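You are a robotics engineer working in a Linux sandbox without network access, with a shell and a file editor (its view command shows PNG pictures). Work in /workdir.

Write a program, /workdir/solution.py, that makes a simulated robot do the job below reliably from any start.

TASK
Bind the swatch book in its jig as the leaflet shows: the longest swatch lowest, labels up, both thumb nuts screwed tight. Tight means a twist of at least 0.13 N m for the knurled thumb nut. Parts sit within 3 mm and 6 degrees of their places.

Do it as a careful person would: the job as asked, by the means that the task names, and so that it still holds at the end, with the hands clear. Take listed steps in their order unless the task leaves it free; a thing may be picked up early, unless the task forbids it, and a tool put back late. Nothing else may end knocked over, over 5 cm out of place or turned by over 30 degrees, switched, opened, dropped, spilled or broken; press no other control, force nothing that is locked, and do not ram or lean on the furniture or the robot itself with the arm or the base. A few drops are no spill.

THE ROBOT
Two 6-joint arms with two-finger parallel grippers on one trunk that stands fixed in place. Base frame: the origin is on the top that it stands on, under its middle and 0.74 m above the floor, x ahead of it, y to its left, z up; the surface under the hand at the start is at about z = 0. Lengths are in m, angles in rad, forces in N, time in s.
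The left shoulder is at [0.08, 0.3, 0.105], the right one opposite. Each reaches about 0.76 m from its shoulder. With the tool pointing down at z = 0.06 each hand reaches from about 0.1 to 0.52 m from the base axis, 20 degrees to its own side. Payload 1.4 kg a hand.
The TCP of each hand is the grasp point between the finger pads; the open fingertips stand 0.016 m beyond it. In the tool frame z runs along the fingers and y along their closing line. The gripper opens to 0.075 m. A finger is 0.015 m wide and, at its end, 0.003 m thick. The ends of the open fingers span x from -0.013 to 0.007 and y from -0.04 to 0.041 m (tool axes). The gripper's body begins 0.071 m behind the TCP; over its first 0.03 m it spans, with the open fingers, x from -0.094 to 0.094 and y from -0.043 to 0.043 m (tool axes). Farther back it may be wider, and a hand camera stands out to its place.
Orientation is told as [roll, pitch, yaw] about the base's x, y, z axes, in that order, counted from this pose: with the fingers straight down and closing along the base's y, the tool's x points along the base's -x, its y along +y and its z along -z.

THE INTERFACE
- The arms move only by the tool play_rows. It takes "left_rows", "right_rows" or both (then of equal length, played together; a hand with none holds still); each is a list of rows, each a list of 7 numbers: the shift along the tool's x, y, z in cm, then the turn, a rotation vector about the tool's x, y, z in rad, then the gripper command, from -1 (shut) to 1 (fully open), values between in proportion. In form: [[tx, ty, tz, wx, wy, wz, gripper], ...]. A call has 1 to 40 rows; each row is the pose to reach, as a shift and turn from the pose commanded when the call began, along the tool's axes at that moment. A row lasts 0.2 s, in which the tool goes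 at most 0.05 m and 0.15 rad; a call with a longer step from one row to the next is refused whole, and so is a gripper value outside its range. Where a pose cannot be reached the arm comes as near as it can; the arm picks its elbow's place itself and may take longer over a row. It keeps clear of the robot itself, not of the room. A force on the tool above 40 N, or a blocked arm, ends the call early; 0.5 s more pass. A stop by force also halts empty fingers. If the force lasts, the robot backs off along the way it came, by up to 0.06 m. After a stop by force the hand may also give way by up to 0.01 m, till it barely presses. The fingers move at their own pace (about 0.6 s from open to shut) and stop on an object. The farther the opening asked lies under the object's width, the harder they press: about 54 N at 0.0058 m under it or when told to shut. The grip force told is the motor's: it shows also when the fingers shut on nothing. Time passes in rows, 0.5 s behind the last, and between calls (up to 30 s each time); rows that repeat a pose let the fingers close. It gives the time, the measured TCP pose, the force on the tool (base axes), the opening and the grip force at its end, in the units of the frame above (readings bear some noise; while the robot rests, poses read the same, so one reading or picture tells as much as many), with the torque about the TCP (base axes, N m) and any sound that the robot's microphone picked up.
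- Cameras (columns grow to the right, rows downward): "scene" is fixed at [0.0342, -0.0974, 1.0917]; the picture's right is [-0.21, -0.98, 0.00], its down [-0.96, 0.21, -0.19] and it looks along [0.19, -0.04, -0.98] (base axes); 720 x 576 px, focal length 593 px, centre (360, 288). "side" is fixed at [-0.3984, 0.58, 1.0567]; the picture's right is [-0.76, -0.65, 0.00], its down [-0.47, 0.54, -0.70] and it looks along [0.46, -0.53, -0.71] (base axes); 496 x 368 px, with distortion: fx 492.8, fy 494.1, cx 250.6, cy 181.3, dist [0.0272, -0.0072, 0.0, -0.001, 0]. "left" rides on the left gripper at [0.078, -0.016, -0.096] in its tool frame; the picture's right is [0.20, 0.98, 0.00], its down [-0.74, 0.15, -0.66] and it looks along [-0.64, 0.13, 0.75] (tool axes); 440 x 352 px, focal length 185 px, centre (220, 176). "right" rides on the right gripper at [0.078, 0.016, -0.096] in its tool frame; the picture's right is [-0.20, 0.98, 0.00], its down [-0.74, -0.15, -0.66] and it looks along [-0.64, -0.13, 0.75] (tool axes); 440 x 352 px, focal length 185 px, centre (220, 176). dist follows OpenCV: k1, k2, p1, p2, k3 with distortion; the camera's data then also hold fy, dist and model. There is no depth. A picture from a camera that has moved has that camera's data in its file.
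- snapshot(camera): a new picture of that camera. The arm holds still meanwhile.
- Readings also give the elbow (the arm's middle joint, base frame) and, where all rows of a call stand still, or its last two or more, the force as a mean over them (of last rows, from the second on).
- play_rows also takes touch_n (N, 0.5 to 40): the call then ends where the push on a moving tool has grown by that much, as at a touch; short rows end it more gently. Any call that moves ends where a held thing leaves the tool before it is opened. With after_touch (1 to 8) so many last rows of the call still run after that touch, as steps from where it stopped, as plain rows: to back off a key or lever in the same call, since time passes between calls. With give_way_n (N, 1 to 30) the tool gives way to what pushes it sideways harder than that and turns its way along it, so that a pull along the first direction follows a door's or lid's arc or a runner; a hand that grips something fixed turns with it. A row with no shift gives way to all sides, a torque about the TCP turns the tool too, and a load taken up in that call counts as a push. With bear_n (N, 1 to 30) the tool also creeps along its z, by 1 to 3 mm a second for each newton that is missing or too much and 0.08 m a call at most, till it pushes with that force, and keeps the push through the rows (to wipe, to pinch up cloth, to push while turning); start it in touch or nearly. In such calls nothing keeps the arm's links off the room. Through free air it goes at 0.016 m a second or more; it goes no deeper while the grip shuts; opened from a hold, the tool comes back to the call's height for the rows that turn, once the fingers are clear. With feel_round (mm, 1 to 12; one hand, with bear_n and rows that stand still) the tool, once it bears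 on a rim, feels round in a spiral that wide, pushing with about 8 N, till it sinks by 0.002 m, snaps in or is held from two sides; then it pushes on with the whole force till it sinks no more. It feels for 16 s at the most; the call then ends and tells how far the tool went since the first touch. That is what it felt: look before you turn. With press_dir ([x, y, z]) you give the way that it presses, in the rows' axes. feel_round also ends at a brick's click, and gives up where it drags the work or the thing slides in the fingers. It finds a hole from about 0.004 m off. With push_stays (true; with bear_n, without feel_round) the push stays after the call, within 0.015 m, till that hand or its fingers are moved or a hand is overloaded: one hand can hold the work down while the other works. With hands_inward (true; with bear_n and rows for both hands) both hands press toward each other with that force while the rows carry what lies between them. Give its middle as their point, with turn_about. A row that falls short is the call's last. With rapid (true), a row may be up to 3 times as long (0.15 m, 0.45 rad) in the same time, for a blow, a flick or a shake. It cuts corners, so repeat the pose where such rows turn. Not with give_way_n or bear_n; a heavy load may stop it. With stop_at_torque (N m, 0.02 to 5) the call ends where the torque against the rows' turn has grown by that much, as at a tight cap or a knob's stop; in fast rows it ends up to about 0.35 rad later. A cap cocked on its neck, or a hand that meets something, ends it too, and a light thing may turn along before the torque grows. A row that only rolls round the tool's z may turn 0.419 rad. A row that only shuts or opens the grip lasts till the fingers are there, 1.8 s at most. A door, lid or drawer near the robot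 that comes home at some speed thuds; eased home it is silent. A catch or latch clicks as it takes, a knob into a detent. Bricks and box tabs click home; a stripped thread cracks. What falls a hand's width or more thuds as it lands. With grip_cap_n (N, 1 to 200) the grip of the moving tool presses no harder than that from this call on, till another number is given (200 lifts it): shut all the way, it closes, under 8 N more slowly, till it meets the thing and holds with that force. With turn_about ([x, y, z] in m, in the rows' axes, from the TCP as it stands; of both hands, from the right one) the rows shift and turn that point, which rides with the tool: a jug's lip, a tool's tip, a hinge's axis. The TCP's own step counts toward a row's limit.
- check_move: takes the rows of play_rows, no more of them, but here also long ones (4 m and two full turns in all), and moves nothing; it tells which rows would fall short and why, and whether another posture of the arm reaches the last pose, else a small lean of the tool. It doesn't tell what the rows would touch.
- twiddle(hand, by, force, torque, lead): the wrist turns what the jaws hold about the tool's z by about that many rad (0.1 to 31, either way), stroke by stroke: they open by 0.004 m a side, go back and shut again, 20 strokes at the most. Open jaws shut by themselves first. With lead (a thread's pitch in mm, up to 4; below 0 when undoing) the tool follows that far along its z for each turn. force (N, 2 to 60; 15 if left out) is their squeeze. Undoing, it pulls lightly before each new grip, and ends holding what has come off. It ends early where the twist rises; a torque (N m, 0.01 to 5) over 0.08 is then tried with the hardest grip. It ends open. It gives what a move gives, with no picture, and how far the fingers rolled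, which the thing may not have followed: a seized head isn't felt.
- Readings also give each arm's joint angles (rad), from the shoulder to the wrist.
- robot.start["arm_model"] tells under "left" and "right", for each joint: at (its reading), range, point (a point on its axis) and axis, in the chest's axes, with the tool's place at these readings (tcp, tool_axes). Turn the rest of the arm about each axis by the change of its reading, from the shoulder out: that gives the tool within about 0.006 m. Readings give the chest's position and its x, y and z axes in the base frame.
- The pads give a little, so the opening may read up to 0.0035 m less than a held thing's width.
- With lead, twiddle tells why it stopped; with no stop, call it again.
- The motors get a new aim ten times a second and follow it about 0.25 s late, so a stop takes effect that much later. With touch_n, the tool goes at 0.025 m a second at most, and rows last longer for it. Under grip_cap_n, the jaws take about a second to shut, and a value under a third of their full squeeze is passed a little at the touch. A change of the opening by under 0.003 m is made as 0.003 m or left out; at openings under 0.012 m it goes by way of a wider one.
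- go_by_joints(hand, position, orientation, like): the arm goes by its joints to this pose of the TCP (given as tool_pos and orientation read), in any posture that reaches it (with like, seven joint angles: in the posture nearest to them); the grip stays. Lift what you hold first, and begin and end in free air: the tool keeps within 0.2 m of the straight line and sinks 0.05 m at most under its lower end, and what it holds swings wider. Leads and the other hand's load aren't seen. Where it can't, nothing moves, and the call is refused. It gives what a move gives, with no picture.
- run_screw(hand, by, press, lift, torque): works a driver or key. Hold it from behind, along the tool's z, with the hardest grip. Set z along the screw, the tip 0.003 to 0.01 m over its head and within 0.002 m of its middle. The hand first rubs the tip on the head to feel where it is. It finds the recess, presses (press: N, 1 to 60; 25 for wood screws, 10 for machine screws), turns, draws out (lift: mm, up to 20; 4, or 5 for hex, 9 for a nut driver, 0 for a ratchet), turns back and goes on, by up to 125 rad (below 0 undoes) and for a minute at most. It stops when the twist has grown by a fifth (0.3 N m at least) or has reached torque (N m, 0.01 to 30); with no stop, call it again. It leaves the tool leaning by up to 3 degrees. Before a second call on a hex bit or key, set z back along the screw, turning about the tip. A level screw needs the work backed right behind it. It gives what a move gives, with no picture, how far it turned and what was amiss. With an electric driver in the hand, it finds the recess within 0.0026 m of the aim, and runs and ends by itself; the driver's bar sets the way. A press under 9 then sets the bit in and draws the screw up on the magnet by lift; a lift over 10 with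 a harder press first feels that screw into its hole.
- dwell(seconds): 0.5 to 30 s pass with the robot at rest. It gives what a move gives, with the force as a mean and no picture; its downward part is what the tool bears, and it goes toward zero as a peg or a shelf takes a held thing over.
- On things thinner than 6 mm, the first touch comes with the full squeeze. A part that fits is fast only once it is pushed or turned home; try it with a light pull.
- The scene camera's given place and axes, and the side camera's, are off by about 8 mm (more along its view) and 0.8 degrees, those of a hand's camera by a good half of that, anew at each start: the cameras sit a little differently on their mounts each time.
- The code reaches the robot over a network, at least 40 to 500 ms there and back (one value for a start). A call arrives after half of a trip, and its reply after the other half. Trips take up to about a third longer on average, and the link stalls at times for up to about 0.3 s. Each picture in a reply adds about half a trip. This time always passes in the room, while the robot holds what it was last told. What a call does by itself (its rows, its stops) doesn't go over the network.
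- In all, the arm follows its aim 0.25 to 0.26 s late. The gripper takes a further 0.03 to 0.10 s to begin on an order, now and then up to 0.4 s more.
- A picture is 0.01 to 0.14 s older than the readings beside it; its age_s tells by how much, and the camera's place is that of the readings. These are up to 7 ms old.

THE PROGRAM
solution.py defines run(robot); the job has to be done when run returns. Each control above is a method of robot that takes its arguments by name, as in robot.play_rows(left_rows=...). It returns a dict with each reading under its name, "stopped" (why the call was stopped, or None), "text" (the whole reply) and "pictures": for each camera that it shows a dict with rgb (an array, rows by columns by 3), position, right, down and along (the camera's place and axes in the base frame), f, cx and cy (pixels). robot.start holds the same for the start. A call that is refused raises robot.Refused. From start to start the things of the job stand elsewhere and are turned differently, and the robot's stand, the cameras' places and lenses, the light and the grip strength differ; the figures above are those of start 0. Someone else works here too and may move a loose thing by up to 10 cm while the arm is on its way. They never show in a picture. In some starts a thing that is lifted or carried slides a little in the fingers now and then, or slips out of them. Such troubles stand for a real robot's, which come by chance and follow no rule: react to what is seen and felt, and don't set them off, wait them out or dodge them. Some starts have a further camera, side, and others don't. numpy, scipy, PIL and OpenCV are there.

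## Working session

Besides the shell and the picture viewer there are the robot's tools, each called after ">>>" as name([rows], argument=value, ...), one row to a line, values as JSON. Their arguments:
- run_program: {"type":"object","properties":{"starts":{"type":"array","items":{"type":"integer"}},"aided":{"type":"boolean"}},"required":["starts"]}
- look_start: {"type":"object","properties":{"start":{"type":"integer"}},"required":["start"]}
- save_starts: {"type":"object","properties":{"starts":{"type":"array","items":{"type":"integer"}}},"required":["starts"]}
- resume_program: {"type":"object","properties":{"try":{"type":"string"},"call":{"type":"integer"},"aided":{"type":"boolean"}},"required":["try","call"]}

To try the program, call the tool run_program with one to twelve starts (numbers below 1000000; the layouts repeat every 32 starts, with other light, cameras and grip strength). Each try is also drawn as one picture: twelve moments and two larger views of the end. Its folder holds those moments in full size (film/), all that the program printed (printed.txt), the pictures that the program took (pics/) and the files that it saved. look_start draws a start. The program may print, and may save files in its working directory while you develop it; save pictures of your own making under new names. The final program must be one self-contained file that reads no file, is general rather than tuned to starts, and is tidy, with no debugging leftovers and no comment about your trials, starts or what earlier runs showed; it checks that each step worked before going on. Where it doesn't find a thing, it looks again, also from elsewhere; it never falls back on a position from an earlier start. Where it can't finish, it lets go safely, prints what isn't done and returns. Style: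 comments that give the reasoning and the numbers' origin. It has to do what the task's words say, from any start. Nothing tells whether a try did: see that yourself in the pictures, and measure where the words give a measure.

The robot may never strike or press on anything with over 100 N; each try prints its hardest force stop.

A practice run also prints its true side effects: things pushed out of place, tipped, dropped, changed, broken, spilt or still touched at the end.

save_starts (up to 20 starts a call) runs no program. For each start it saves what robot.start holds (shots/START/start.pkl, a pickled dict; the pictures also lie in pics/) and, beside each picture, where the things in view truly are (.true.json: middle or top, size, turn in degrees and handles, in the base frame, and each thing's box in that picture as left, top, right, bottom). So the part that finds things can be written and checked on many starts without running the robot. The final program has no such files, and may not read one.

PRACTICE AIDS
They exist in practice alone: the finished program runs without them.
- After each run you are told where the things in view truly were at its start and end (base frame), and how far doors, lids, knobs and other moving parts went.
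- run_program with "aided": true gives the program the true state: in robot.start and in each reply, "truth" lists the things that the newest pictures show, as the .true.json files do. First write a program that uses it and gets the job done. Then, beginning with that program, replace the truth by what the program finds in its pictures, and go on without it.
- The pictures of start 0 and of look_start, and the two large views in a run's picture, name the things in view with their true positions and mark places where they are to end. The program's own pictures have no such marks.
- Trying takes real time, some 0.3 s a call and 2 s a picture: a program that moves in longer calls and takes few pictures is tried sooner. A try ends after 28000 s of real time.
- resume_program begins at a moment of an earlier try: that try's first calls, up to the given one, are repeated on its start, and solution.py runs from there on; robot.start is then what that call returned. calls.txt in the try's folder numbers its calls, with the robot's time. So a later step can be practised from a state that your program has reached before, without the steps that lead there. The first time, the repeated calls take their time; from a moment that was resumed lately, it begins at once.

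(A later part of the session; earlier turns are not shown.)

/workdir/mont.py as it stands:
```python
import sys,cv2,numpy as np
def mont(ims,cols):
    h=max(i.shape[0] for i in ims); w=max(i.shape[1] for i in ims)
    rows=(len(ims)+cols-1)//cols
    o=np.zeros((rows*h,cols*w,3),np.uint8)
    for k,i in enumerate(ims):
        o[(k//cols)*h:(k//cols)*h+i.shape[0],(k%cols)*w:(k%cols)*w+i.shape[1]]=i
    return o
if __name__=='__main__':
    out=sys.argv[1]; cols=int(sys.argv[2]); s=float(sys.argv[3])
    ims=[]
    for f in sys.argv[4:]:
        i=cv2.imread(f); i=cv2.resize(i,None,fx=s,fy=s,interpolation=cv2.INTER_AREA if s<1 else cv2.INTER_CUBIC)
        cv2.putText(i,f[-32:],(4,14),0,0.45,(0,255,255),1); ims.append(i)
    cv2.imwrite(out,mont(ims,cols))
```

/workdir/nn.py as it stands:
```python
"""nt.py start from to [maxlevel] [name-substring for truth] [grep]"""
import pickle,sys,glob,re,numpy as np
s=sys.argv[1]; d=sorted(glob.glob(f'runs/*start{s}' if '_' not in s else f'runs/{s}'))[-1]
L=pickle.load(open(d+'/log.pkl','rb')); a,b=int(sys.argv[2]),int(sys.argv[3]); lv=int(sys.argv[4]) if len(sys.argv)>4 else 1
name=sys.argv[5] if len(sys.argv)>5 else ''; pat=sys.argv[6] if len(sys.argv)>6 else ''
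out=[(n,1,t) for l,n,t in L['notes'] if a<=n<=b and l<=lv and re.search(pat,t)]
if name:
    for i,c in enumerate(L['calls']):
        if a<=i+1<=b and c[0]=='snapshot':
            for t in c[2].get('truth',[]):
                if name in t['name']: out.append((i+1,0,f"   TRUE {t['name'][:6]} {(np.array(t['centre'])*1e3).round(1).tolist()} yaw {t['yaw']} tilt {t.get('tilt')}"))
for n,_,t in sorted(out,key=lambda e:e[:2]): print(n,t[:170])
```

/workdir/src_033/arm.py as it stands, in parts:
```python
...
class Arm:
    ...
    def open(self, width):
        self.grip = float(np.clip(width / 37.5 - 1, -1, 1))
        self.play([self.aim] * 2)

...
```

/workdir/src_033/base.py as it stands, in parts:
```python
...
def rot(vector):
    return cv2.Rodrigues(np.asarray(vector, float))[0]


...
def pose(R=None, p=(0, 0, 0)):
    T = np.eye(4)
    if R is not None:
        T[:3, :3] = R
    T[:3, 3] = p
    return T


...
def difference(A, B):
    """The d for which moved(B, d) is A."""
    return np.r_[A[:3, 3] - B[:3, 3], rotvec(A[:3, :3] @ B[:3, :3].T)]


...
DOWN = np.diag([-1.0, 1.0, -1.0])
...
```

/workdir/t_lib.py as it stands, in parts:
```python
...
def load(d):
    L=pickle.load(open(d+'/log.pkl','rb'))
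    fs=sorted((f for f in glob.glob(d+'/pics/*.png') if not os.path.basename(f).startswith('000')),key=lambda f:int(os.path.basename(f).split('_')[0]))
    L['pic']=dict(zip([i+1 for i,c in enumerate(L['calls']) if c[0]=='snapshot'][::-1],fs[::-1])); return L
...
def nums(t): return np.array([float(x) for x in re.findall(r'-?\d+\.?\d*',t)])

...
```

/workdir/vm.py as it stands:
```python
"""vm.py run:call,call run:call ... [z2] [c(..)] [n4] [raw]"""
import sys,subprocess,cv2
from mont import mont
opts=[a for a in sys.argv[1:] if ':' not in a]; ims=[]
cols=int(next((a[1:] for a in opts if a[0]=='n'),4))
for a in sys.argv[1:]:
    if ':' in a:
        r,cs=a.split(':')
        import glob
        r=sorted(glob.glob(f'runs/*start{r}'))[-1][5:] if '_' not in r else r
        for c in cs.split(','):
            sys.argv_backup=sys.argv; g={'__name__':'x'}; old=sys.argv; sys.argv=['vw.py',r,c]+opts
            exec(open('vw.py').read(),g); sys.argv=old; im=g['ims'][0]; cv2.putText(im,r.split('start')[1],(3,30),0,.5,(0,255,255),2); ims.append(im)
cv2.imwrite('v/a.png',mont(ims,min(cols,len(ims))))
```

View /workdir/v/a.png

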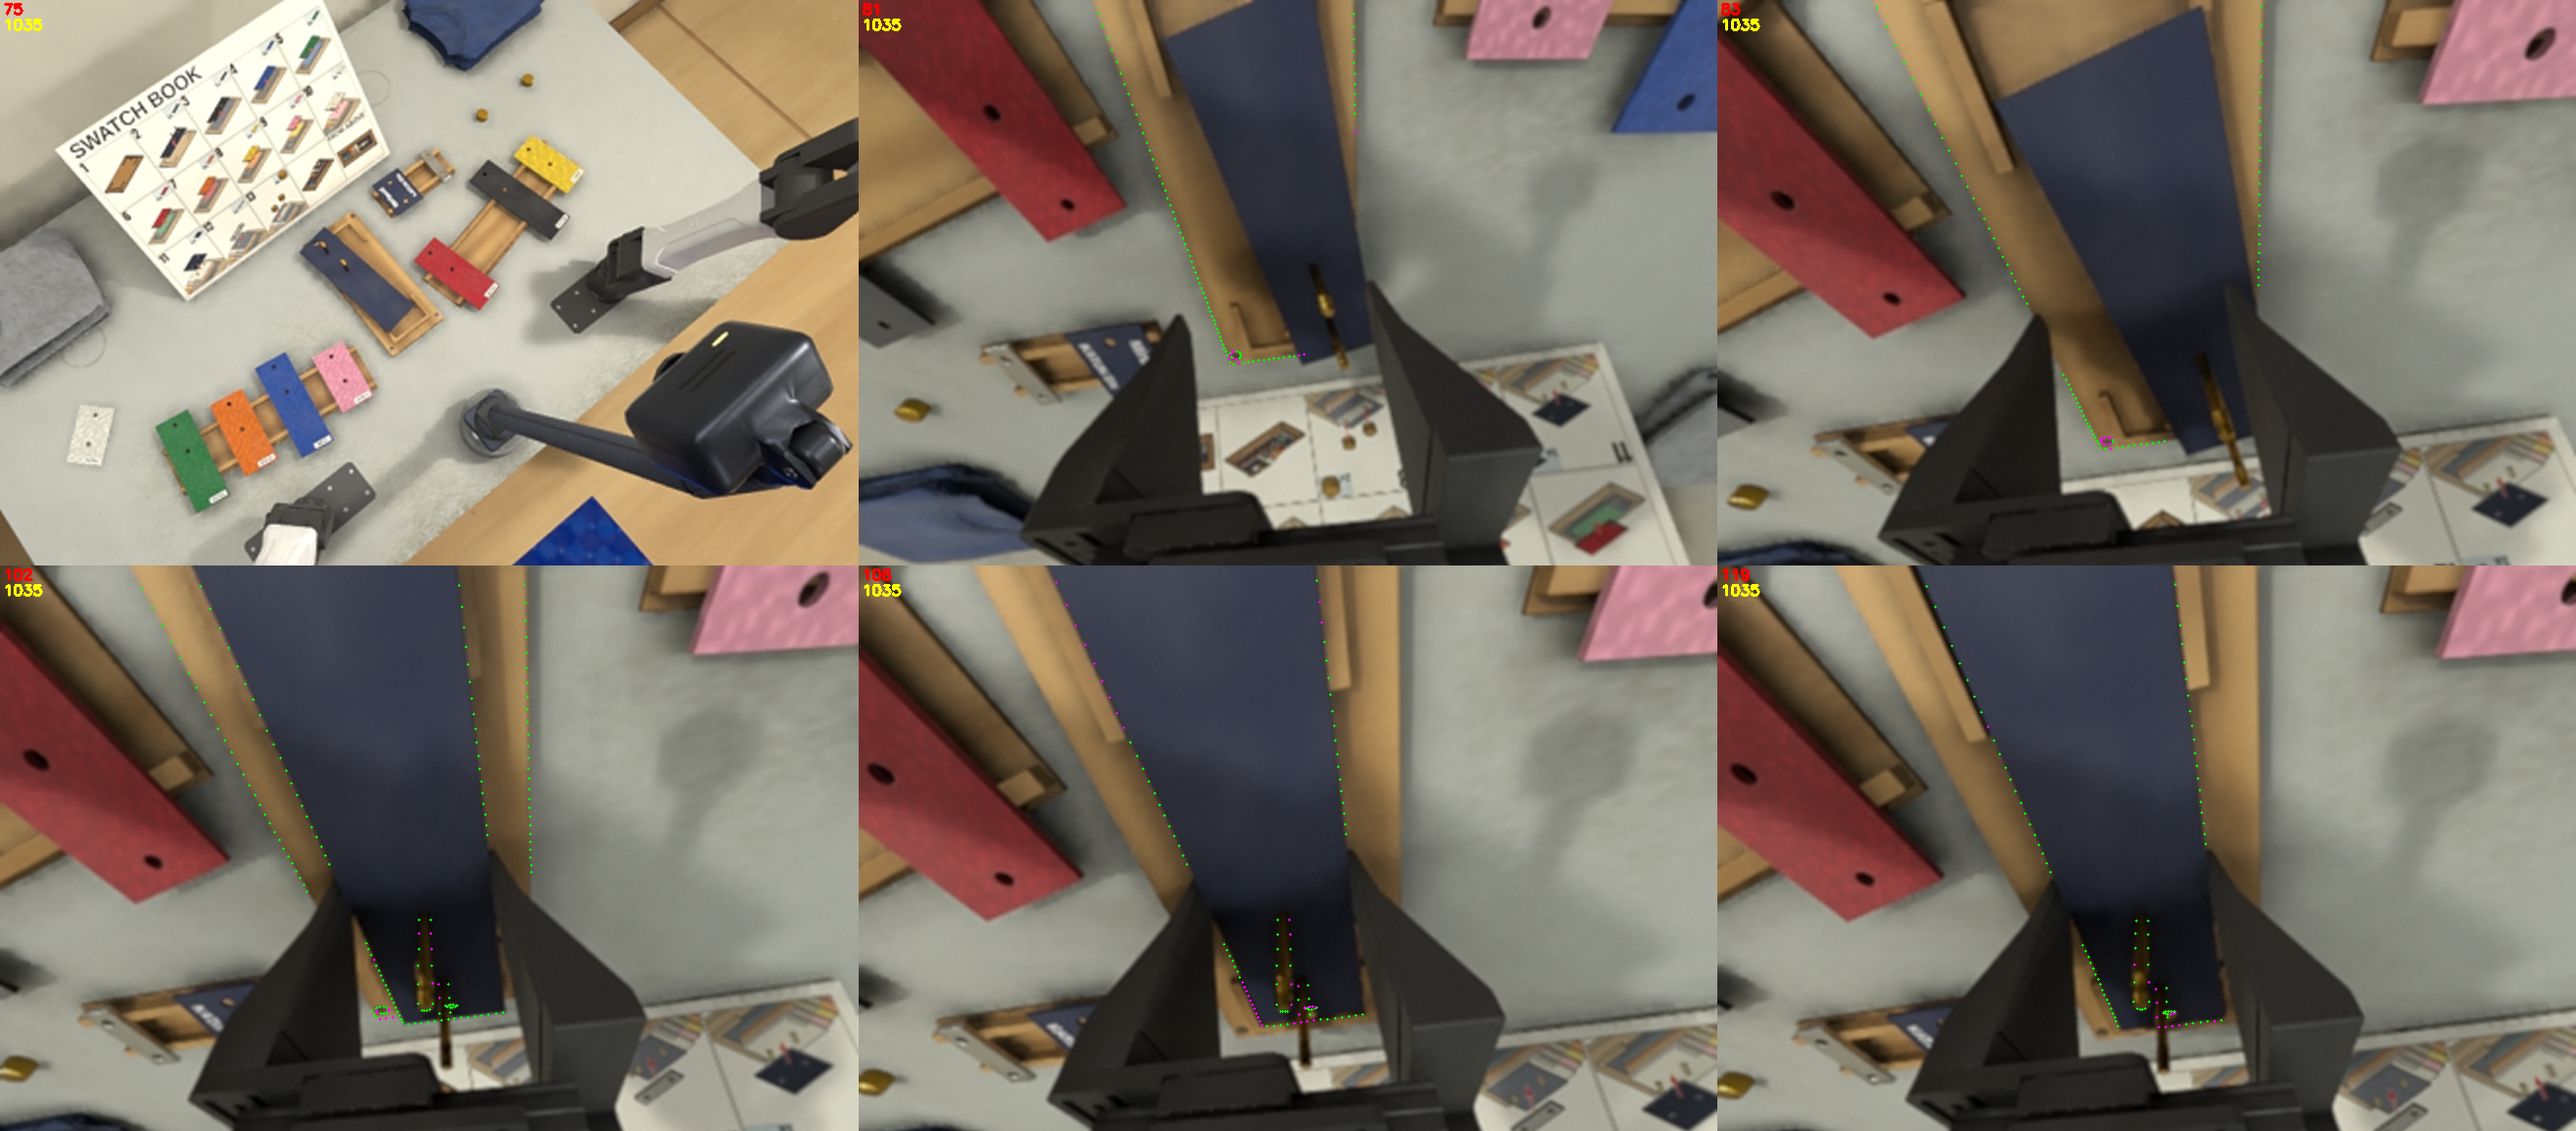

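```bash
cd /workdir && cat > t_short.py <<'EOF'
from t_lib import *
for d in sorted(glob.glob('runs/03[134]_*')):
    L=pickle.load(open(d+'/log.pkl','rb'))
    for l,n,t in L['notes']:
        if t.startswith('SHORT'):
            name,kw,r=L['calls'][n-1]
            if r['stopped'] and 'held thing' in r['stopped']: continue
            arm=t.split()[1]; side=1 if arm=='left' else -1
            def Q(r):
                j=r[arm+'_joint angles']; return np.array([-side*j[0],j[1],j[3]-pi/2,j[4],side*(j[5]-pi/2),-side*j[6]])
            prev=next(c[2] for c in L['calls'][n-2::-1] if c[0]!='snapshot' and 'refused' not in c[2])
            txt=[x for x in r['text'].splitlines() if 'reach' in x or 'stopped' in x]
            print(d[5:],n,t.split()[:3],'from',Q(prev),'to',Q(r),len(kw[arm+'_rows']),'\n     ',txt[0][:330] if txt else '')
EOF
python t_short.py
```

```text
034_start1050 407 ['SHORT', 'right', '0.09'] from [-1.65 -0.59  1.04  0.84  0.18  1.91] to [-1.64 -0.56  1.05  0.84  0.18  1.92] 6 
      right hand out of reach, approached as far as the arm can: row 3 (row 3: the arm would meet the robot's body; short by 0.008 m and 0.035 rad)
034_start1050 410 ['SHORT', 'right', '0.11'] from [-1.64 -0.55  1.04  0.84  0.18  1.92] to [-1.64 -0.5   1.04  0.84  0.18  1.92] 11 
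      right hand out of reach, approached as far as the arm can: row 6 (row 6: the arm would meet the robot's body; short by 0.008 m and 0.035 rad)
034_start1050 412 ['SHORT', 'right', '0.20'] from [-1.64 -0.5   1.04  0.84  0.18  1.92] to [-1.64 -0.5   1.04  0.84  0.18  1.92] 13 
      right hand out of reach, approached as far as the arm can: row 3 (row 3: the arm would meet the robot's body; short by 0.004 m and 0.035 rad)
034_start1051 315 ['SHORT', 'left', '1.19'] from [ 2.43 -0.3   0.66  1.14 -0.05  0.05] to [ 2.45 -0.3   0.72  1.13 -0.06  0.06] 15 
      left hand out of reach, approached as far as the arm can: row 2 (row 2: the arm would meet the robot's body; short by 0.021 m and 0.017 rad)
034_start1051 346 ['SHORT', 'right', '0.17'] from [-0.46  0.5   0.81  1.51  1.43  0.2 ] to [-0.46  0.49  0.8   1.52  1.43  0.19] 10 
      stopped in row 9 (right hand): the arm was blocked (forearm on something outside); the commanded pose is now the measured one
```

```bash
cd /workdir && python nn.py 034_start1051 310 322 2 | cut -c1-220 | grep -v "^left_\|^right_"; python nn.py 034_start1050 385 440 1 white "PICK|TROU|SHORT|laid|PUT" | cut -c1-220 | grep -v "^left_\|^right_"; python - <<'EOF'
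import sys; sys.path.insert(0,'/workdir')
from t_lib import *
L=pickle.load(open('/workdir/runs/034_start1051/log.pkl','rb'))
for n in range(311,322):
    name,kw,r=L['calls'][n-1]
    if name!='snapshot': print(n,name,list(kw)[0],r['left_joint angles'],r['left_tool_pos'],r['right_joint angles'])
print(np.array(L['calls'][314][1]['left_rows']).round(3))
print(L['calls'][314][2]['text'][-900:])
EOF
```

```text
310   find yellow swatch score 0.52 0.45 agree 0.12 0.21 off [9.3 12.0 3.7 0.18 -1.06 13.2]
310   find yellow swatch score 0.55 0.53 agree 0.06 0.27 off [1.42 15.3 20.0 10.7 -19.3 23.0]
310 TROUBLE the yellow swatch is not where it was
311    go [0.00 -14.6 -18.6 11.1 -0.00 -0.00] miss [2.1 18.2 159.6 -227.5 14.2 -1.88] lead [-7.0 -22.8 -13.6 10.5 2.7 -1.98]
312    go [-2.1 -16.8 -141.0 216.4 -14.2 1.88] miss [-1.09 3.0 168.6 -270.5 12.5 -1.90] lead [-15.7 -22.8 -13.6 10.5 -9.7 9.7]
313    go [100.0 -1250.5 1282.8 448.8 69.9 -398.0] miss [-38.4 9.6 203.0 -305.2 17.5 -52.0] lead [1.63 -25.0 -30.6 41.5 15.2 -13.6]
314    go [2988.4 -9.6 -203.0 305.2 -17.5 52.0] miss [79.0 -78.1 359.1 -254.1 -52.6 47.3] lead [1.63 -25.0 -42.6 41.5 -18.5 11.6]
315 SHORT left 1.19 t: 521.5
316 TROUBLE the left arm was stopped: out of reach
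318    go [0.00 78.4 -413.4 263.7 56.1 -53.8] miss [-9.6 3.4 -15.8 22.8 -1.88 2.0] lead [-6.6 15.5 -42.6 41.5 15.2 -13.6]
319    go [-85.0 -3.4 15.8 -22.8 1.88 -2.0] miss [1.07 -11.4 -8.5 17.3 3.1 -2.2] lead [-2.4 -25.0 -19.5 13.6 16.5 -15.0]
320    go [-1.07 667.8 -721.4 -43.8 -3.1 2.2] miss [-6.8 0.43 -22.6 25.7 -5.6 -0.26] lead [-3.1 13.1 -31.5 1.45 -18.5 11.6]
321 scene scene yellow swatch 0.75 [414.5 44.2 7.0] 2.1
321   ink 0.05
322 PICK yellow swatch right cost 1.29 G -72.6 10.0 slant False tip True spot [260.0 -260.0 -1.83]
387    TRUE white  [128.0, -473.0, 2.0] yaw 65.0 tilt 0
387 PICK white swatch right cost 3.0 G -9.9 10.0 flip False
398    TRUE white  [128.0, -473.0, 2.0] yaw 65.0 tilt 0
400    TRUE white  [128.0, -473.0, 2.0] yaw 65.0 tilt 0
404    TRUE white  [128.0, -473.0, 2.0] yaw 65.0 tilt 0
406    TRUE white  [128.0, -473.0, 2.0] yaw 65.0 tilt 0
407 SHORT right 0.09 t: 744.4
409    TRUE white  [128.0, -473.0, 2.0] yaw 65.0 tilt 0
410 SHORT right 0.11 t: 747.5
412 SHORT right 0.20 t: 749.5
413 TROUBLE the right arm was stopped: out of reach
419    TRUE white  [128.0, -473.0, 2.0] yaw 65.0 tilt 0
419 PICK white swatch right cost 3.1 G -2.1 10.0 slant False tip False spot [320.0 -260.0 1.57]
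425    TRUE white  [128.0, -473.0, 2.0] yaw 65.0 tilt 0
427    TRUE white  [128.0, -473.0, 2.0] yaw 65.0 tilt 0
429    TRUE white  [128.0, -473.0, 2.0] yaw 65.0 tilt 0
433    TRUE white  [127.0, -474.0, 2.0] yaw 65.0 tilt 1
438    TRUE white  [327.0, -265.0, 69.0] yaw 1.0 tilt 1
311 play_rows left_rows [0.696, 1.038, 0.0, 0.562, 1.0, 1.503, -0.398] [0.5112, -0.0702, 0.064] [-2.351, 0.438, 0.0, 1.155, 1.346, 1.573, 0.005]
312 play_rows left_rows [0.7, 1.025, 0.0, 0.59, 0.946, 1.501, -0.398] [0.5159, -0.0769, 0.0675] [-2.351, 0.438, 0.0, 1.155, 1.346, 1.573, 0.005]
313 play_rows left_rows [0.639, -0.216, 0.0, 2.075, 1.089, 1.588, 0.052] [0.2356, 0.1706, 0.1063] [-2.351, 0.438, 0.0, 1.155, 1.346, 1.573, 0.005]
314 play_rows left_rows [-2.429, -0.304, 0.0, 2.232, 1.141, 1.518, -0.047] [-0.0608, 0.4131, 0.0847] [-2.351, 0.438, 0.0, 1.155, 1.346, 1.573, 0.005]
315 play_rows left_rows [-2.447, -0.304, 0.0, 2.286, 1.126, 1.515, -0.056] [-0.0537, 0.4034, 0.0722] [-2.351, 0.438, 0.0, 1.155, 1.346, 1.573, 0.005]
316 go_by_joints hand [-2.445, -0.304, 0.0, 2.286, 1.129, 1.515, -0.054] [-0.0526, 0.4033, 0.0727] [-2.351, 0.438, 0.0, 1.155, 1.346, 1.573, 0.005]
317 go_by_joints hand [-2.445, -0.304, 0.0, 2.286, 1.131, 1.515, -0.054] [-0.0524, 0.4033, 0.0726] [-2.351, 0.438, 0.0, 1.155, 1.346, 1.573, 0.005]
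318 play_rows left_rows [-2.435, -0.222, 0.0, 1.857, 1.417, 1.569, -0.002] [-0.0827, 0.4221, 0.1636] [-2.351, 0.438, 0.0, 1.155, 1.346, 1.573, 0.005]
319 play_rows left_rows [-2.351, -0.237, 0.0, 1.864, 1.412, 1.574, 0.002] [-0.0717, 0.4325, 0.1642] [-2.351, 0.438, 0.0, 1.155, 1.346, 1.573, 0.005]
320 play_rows left_rows [-2.344, 0.431, 0.0, 1.121, 1.395, 1.566, 0.0] [-0.2031, 0.5715, 0.1654] [-2.351, 0.438, 0.0, 1.155, 1.346, 1.573, 0.005]
[[  0.29   0.15   1.15   0.     0.01  -0.01   0.84]
 [  1.2    0.5    3.92   0.01   0.03  -0.02   0.84]
 [  2.44   0.81   6.68   0.01   0.05  -0.04   0.84]
 [  3.04   0.92   7.8    0.02   0.06  -0.04   0.84]
 [  2.45   0.94   7.53   0.02   0.06  -0.04   0.84]
 [  0.76   0.98   6.8    0.01   0.05  -0.04   0.84]
 [ -1.87   1.02   5.78   0.01   0.04  -0.03   0.84]
 [ -5.14   1.02   4.75  -0.     0.02  -0.03   0.84]
 [ -8.67   0.93   3.91  -0.01   0.    -0.02   0.84]
 [-12.05   0.76   3.4   -0.02  -0.02  -0.02   0.84]
 [-14.95   0.54   3.21  -0.02  -0.03  -0.01   0.84]
 [-17.13   0.32   3.24  -0.03  -0.05  -0.01   0.84]
 [-18.46   0.16   3.35  -0.03  -0.06  -0.01   0.84]
 [-18.91   0.1    3.4   -0.03  -0.06  -0.01   0.84]
 [-18.91   0.1    3.4   -0.03  -0.06  -0.01   0.84]]
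7, 0.4034, 0.0722]
left_orientation: [-0.054, -0.035, 2.391]
left_ft_force: [-3.2, 6.2, 7.8]
left_wrist_torque: [-1.07, -1.07, 0.06]
left_opening: 0.07
left_grasp_force: 0.0
left_joint angles: [-2.447, -0.304, 0.0, 2.286, 1.126, 1.515, -0.056]
left_elbow: [0.105, 0.2621, 0.3569]
left hand out of reach, approached as far as the arm can: row 2 (row 2: the arm would meet the robot's body; short by 0.021 m and 0.017 rad)
right_tool_pos: [-0.2098, -0.5728, 0.1543]
right_orientation: [0.0, -0.202, -2.356]
right_ft_force: [0.6, -0.8, 0.4]
right_wrist_torque: [0.02, -0.01, -0.01]
right_opening: 0.0693
right_grasp_force: 0.1
right_joint angles: [-2.351, 0.438, 0.0, 1.155, 1.346, 1.573, 0.005]
right_elbow: [-0.0331, -0.3941, 0.344]
left joints allow a turn about the tool's z of: [2.094, -0.524]
chest position: [0.0001, -0.0001, 0.105]
chest axes: [[1.0, 0.0, 0.0], [0.0, 1.0, 0.0], [0.0, 0.0, 1.0]]
```

```bash
cd /workdir && python nn.py 034_start1051 303 310 2 | cut -c1-220 | grep -v "^left_\|^right_";  python - <<'EOF'
import sys; sys.path.insert(0,'/workdir')
from t_lib import *
L=pickle.load(open('/workdir/runs/034_start1051/log.pkl','rb'))
for n in range(304,313):
    name,kw,r=L['calls'][n-1]
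    if name!='snapshot': print(n,name,list(kw)[0],len(kw['left_rows']),np.round(kw['left_rows'][-1],3),r['left_joint angles'],r['left_tool_pos'],r['left_orientation'],r['left_ft_force'],[x for x in r['text'].splitlines() if not re.match('(left|right)_|chest|t:',x)])
EOF
cat > t_lagmax.py <<'EOF'
from t_lib import *
for d in sorted(glob.glob('runs/03[0134]_*')):
    L=pickle.load(open(d+'/log.pkl','rb')); out=[]
    for l,n,t in L['notes']:
        if t.startswith('   go'):
            v=nums(t); 
            if np.abs(v[6:12]).max()>100: out.append((n,v[6:12].round()))
    if out: print(d,len(out),*out[:3])
EOF
python t_lagmax.py
```

```text
303   find jig score 0.73 0.73 agree 0.93 0.93 off [-0.19 -0.31 0.22 0.29 0.05 -0.22]
303   jig True 4.0
303   posts 0.65 1.79 [-0.07 -0.12 -0.01 0.00 0.00 -0.14]
304    go [3.9 -29.5 31.5 -28.4 5.8 -9.9] miss [-4.1 9.1 1.74 0.05 1.01 -2.4] lead [-1.76 -16.4 21.3 -20.7 16.2 -15.3]
305   find jig score 0.73 0.73 agree 0.93 0.93 off [-0.55 0.48 0.20 0.58 0.23 -0.04]
305   jig True 9.2
305   posts 0.74 5.0 [-0.15 -0.26 -0.01 0.00 0.00 -0.24]
306    go [-0.00 -6.5 -41.5 48.0 -0.00 -0.00] miss [-3.9 -0.16 9.9 -4.9 -1.88 0.12] lead [-6.7 -22.8 -13.6 10.5 2.9 -1.98]
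307    go [3.9 3.1 11.2 -19.1 1.88 -0.12] miss [0.96 -1.73 7.9 -3.5 0.37 1.06] lead [2.3 13.8 20.1 -20.7 15.5 -1.98]
308    go [-342.2 1013.6 -1554.1 543.5 -128.6 716.9] miss [-8.0 -20.9 10.9 -183.2 4.3 -5.7] lead [-15.7 15.5 -13.6 10.5 -9.7 9.7]
310   find yellow swatch score 0.52 0.45 agree 0.12 0.21 off [9.3 12.0 3.7 0.18 -1.06 13.2]
310   find yellow swatch score 0.55 0.53 agree 0.06 0.27 off [1.42 15.3 20.0 10.7 -19.3 23.0]
310 TROUBLE the yellow swatch is not where it was
304 play_rows left_rows 4 [-0.36  0.14 -0.79  0.01 -0.06 -0.02  1.  ] [0.349, 0.017, 0.0, 1.958, 0.888, 1.613, 0.312] [0.3386, 0.1918, 0.0844] [-0.047, -0.276, -0.023] [5.0, -1.9, 1.6] ["left joints allow a turn about the tool's z of: [2.443, -1.745]"]
306 play_rows left_rows 4 [-0.54 -0.52 -1.87  0.01  0.01  0.02  1.  ] [0.353, 0.01, 0.0, 1.927, 0.932, 1.611, 0.312] [0.3368, 0.1909, 0.0938] [-0.047, -0.271, -0.028] [0.2, 0.5, -4.4] ["left joints allow a turn about the tool's z of: [2.443, -1.745]"]
307 play_rows left_rows 3 [ 0.77  0.64  2.32 -0.03  0.03 -0.01  1.  ] [0.347, 0.012, 0.0, 1.946, 0.909, 1.614, 0.311] [0.3375, 0.1925, 0.0888] [-0.046, -0.274, -0.024] [0.9, -0.5, 3.0] ["left joints allow a turn about the tool's z of: [2.443, -1.745]"]
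308 play_rows left_rows 16 [-10.88 -21.75   2.63   0.26  -0.     1.07   1.  ] [0.698, 1.005, 0.0, 0.403, 1.269, 1.489, -0.4] [0.481, -0.0486, 0.1117] [0.12, -0.456, -1.145] [-10.1, 8.3, -5.5] ["left joints allow a turn about the tool's z of: [1.571, 0.0]"]
309 play_rows left_rows 2 [0.   0.   0.   0.   0.   0.   0.84] [0.698, 1.035, 0.0, 0.421, 1.216, 1.489, -0.4] [0.4881, -0.0554, 0.094] [0.12, -0.461, -1.147] [-23.3, 18.9, -15.1] ["left joints allow a turn about the tool's z of: [1.571, 0.0]"]
311 play_rows left_rows 6 [-5.31  2.36 -1.72 -0.12 -0.23  0.01  0.84] [0.696, 1.038, 0.0, 0.562, 1.0, 1.503, -0.398] [0.5112, -0.0702, 0.064] [0.168, -0.52, -1.159] [12.9, -9.9, 1.2] ["left joints allow a turn about the tool's z of: [1.571, -2.443]"]
312 play_rows left_rows 6 [-0.01 -0.65  0.56  0.02  0.    0.02  0.84] [0.7, 1.025, 0.0, 0.59, 0.946, 1.501, -0.398] [0.5159, -0.0769, 0.0675] [0.188, -0.557, -1.173] [11.8, -8.3, 1.5] ["left joints allow a turn about the tool's z of: [1.571, -2.443]"]
runs/033_start1028 3 (698, array([-17.,  15.,   1.,  -9.,  22., 254.])) (699, array([-15.,  14.,   1.,  -2.,  19., 247.])) (700, array([-14.,  12.,   1.,  -5.,  16., 246.]))
runs/034_start1051 5 (308, array([  -8.,  -21.,   11., -183.,    4.,   -6.])) (311, array([   2.,   18.,  160., -228.,   14.,   -2.])) (312, array([  -1.,    3.,  169., -270.,   12.,   -2.]))
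```

```bash
cd /workdir && cat > t_lagmax.py <<'EOF'
from t_lib import *
allv=[]
for d in sorted(glob.glob('runs/03[0134]_*')):
    L=pickle.load(open(d+'/log.pkl','rb')); out=[]; C={}
    for n,(name,kw,r) in enumerate(L['calls'],1):
        if 'refused' in r or name=='snapshot': continue
        if name=='go_by_joints':
            C[kw['hand']]=pose(Rotation.from_euler('xyz',kw['orientation']).as_matrix()@DOWN,1e3*np.array(kw['position'])); continue
        arm='left' if 'left_rows' in kw else 'right'; row=np.array(kw[arm+'_rows'][-1])
        if arm not in C: continue
        C[arm]=C[arm]@pose(rot(row[3:6]),row[:3]*10)
        if r['stopped'] or 'out of reach' in r['text']: continue
        M=pose(Rotation.from_euler('xyz',r[arm+'_orientation']).as_matrix()@DOWN,1e3*np.array(r[arm+'_tool_pos']))
        e=difference(M,C[arm]); v=np.linalg.norm(e[:3]),np.linalg.norm(e[3:]); allv.append(v)
        if v[0]>35 or v[1]>0.14: out.append((n,round(v[0]),round(v[1],2)))
    if out: print(d,len(out),*out[:8])
print(np.percentile(allv,[50,90,99,99.9],axis=0))
EOF
python t_lagmax.py; python nn.py 033_start1028 690 704 2 | cut -c1-200
```

```text
runs/033_start1028 4 (696, 16, np.float64(0.27)) (698, 19, np.float64(0.29)) (699, 24, np.float64(0.32)) (700, 30, np.float64(0.34))
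runs/034_start1051 6 (308, 48, np.float64(0.21)) (309, 53, np.float64(0.21)) (311, 65, np.float64(0.03)) (312, 62, np.float64(0.08)) (313, 74, np.float64(0.08)) (314, 93, np.float64(0.07))
[[ 6.61  0.03]
 [13.24  0.05]
 [19.37  0.07]
 [24.11  0.1 ]]
690    go [-276.4 713.7 -590.3 -113.5 -28.0 1957.3] miss [-1.90 -10.5 2.3 -2.9 -0.27 1.40] lead [-13.6 15.3 -20.2 -22.1 -17.8 15.6]
692   find jig score 0.69 0.68 agree 0.81 0.83 off [0.82 0.23 -0.21 -0.20 -0.17 0.38]
692   jig True 5.2
694    go [-3.1 8.1 91.5 -83.7 1.85 -8.2] miss [-5.4 -5.1 -9.4 9.1 3.0 -7.7] lead [-13.6 15.3 12.1 -22.1 19.9 -17.4]
697   find jig score 0.73 0.72 agree 0.96 0.96 off [1.60 -0.17 0.21 -0.32 0.05 1.13]
697   jig True 29.6
698    go [17.0 -24.5 13.1 -3.0 -21.6 -248.5] miss [-16.9 15.3 0.88 -9.1 21.8 253.8] lead [-1.56 -18.9 12.1 -22.1 -17.8 -17.4]
699    go [16.9 -15.2 -0.62 9.3 -21.9 -250.2] miss [-14.6 14.0 0.88 -2.0 19.0 246.9] lead [15.4 -29.6 -4.4 25.2 -39.6 -42.3]
700    go [16.8 -14.0 -0.85 5.3 -22.0 -249.8] miss [-13.9 12.1 0.89 -5.1 16.5 246.2] lead [25.6 -43.6 -4.4 26.6 -46.9 -47.7]
701 SHORT left 0.02 t: 1372.8
left_tool_pos: [0.3664, -0.0054, 0.0898]
left_orientation: [-0.052, 0.075, 1.272]
left_ft_force: [0.7, 0.0, -0.7]
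left_mean force: [3.94, -3
702 TROUBLE the left arm was stopped: stopped in row 4 (left hand): the held thing left the tool; the commanded pose is now the measured one
704    go [0.00 -1.24 -45.7 47.0 0.00 0.00] miss [3.8 -18.7 5.6 8.6 -1.39 -24.7] lead [10.9 -48.1 -20.2 31.7 -14.6 -39.8]
```

```bash
cd /workdir && python nn.py 033_start1028 670 740 0 nut | cut -c1-150 | grep -v "^left_\|^right_" | head -50;  python - <<'EOF'
import sys; sys.path.insert(0,'/workdir')
from t_lib import *
L=pickle.load(open('/workdir/runs/033_start1028/log.pkl','rb'))
for n in range(693,704):
    name,kw,r=L['calls'][n-1]
    if name=='play_rows': print(n,len(kw['left_rows']),np.round(kw['left_rows'][-1],2),r['left_joint angles'],r['left_opening'],r['left_ft_force'],r['left_wrist_torque'])
EOF
python vm.py 033_start1028:692,697 z2 raw
```

```text
670    TRUE knurle [363.0, 0.0, 74.0] yaw 88.0 tilt 0
670    TRUE knurle [320.0, 0.0, 59.0] yaw 59.0 tilt 0
674    TRUE knurle [365.0, 0.0, 64.0] yaw 91.0 tilt 0
674    TRUE knurle [320.0, 0.0, 59.0] yaw 59.0 tilt 0
675 PUT second thumb nut 0.00 0.00 1.65 [1.03 0.38 -2.7]
692    TRUE knurle [365.0, -1.0, 64.0] yaw 25.0 tilt 0
692    TRUE knurle [320.0, -1.0, 59.0] yaw 59.0 tilt 0
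697    TRUE knurle [365.0, 1.0, 64.0] yaw 25.0 tilt 0
697    TRUE knurle [320.0, 0.0, 59.0] yaw 62.0 tilt 0
701 SHORT left 0.02 t: 1372.8
702 TROUBLE the left arm was stopped: stopped in row 4 (left hand): the held thing left the tool; the commanded pose is now the measured one
709    TRUE knurle [366.0, -1.0, 64.0] yaw 25.0 tilt 0
709    TRUE knurle [321.0, -1.0, 59.0] yaw 61.0 tilt 0
714    TRUE knurle [366.0, -1.0, 64.0] yaw 25.0 tilt 0
714    TRUE knurle [321.0, -1.0, 59.0] yaw 61.0 tilt 0
721 TURN second thumb nut turned 5.2 firm False twist 0.01
726    TRUE knurle [365.0, -1.0, 64.0] yaw 162.0 tilt 0
726    TRUE knurle [320.0, 0.0, 59.0] yaw 60.0 tilt 0
732 TURN second thumb nut turned 9.2 firm False twist 0.00
737    TRUE knurle [364.0, 1.0, 63.0] yaw -65.0 tilt 0
737    TRUE knurle [319.0, 0.0, 59.0] yaw 61.0 tilt 0
693 2 [0.   0.   0.   0.   0.   0.   0.01] [0.887, 0.49, 0.0, 1.297, 1.279, 1.545, -1.934] 0.0373 [-3.3, 4.6, -1.6] [0.17, -0.01, 0.04]
694 6 [ 0.06 -1.31  2.89  0.04  0.03 -0.03  0.01] [0.895, 0.494, 0.0, 1.379, 1.204, 1.55, -1.918] 0.0373 [0.7, 1.1, 2.2] [0.0, 0.18, -0.1]
695 40 [ 0.66  0.37 -1.35  0.01  0.05  2.62  0.01] [0.696, 0.604, 0.0, 1.248, 1.262, 1.548, 1.489] 0.038 [7.2, -5.7, 1.5] [-0.01, 0.01, -0.31]
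696 4 [ 0.43  0.06 -0.08 -0.    0.   -0.36  0.01] [0.709, 0.534, 0.0, 1.354, 1.204, 1.574, 1.658] 0.0419 [12.0, -3.6, 2.3] [0.19, 0.46, -2.58]
698 12 [-0.21 -0.22 -0.28  0.    0.02 -0.02  0.01] [0.709, 0.525, 0.0, 1.368, 1.192, 1.574, 1.653] 0.0413 [10.0, -5.1, 0.7] [0.28, 0.16, -2.62]
699 12 [-0.51  0.33 -0.89 -0.03  0.01 -0.04  0.01] [0.707, 0.524, 0.0, 1.368, 1.199, 1.571, 1.656] 0.0413 [4.9, -3.1, -4.3] [0.05, -0.31, -2.77]
700 12 [-0.31 -0.15 -0.62  0.01  0.01 -0.02  0.01] [0.703, 0.522, 0.0, 1.368, 1.199, 1.566, 1.66] 0.0413 [8.6, -6.2, -4.3] [0.06, -0.3, -2.8]
701 4 [ 0.  0.  0.  0.  0.  0. -1.] [0.668, 0.489, 0.0, 1.37, 1.208, 1.52, 1.944] 0.0238 [0.7, 0.0, -0.7] [0.0, -0.01, -0.01]
703 2 [ 0.    0.    0.    0.    0.    0.   -0.08] [0.668, 0.489, 0.0, 1.37, 1.211, 1.52, 1.944] 0.0343 [-2.3, 2.4, -0.2] [0.0, -0.02, -0.03]
```

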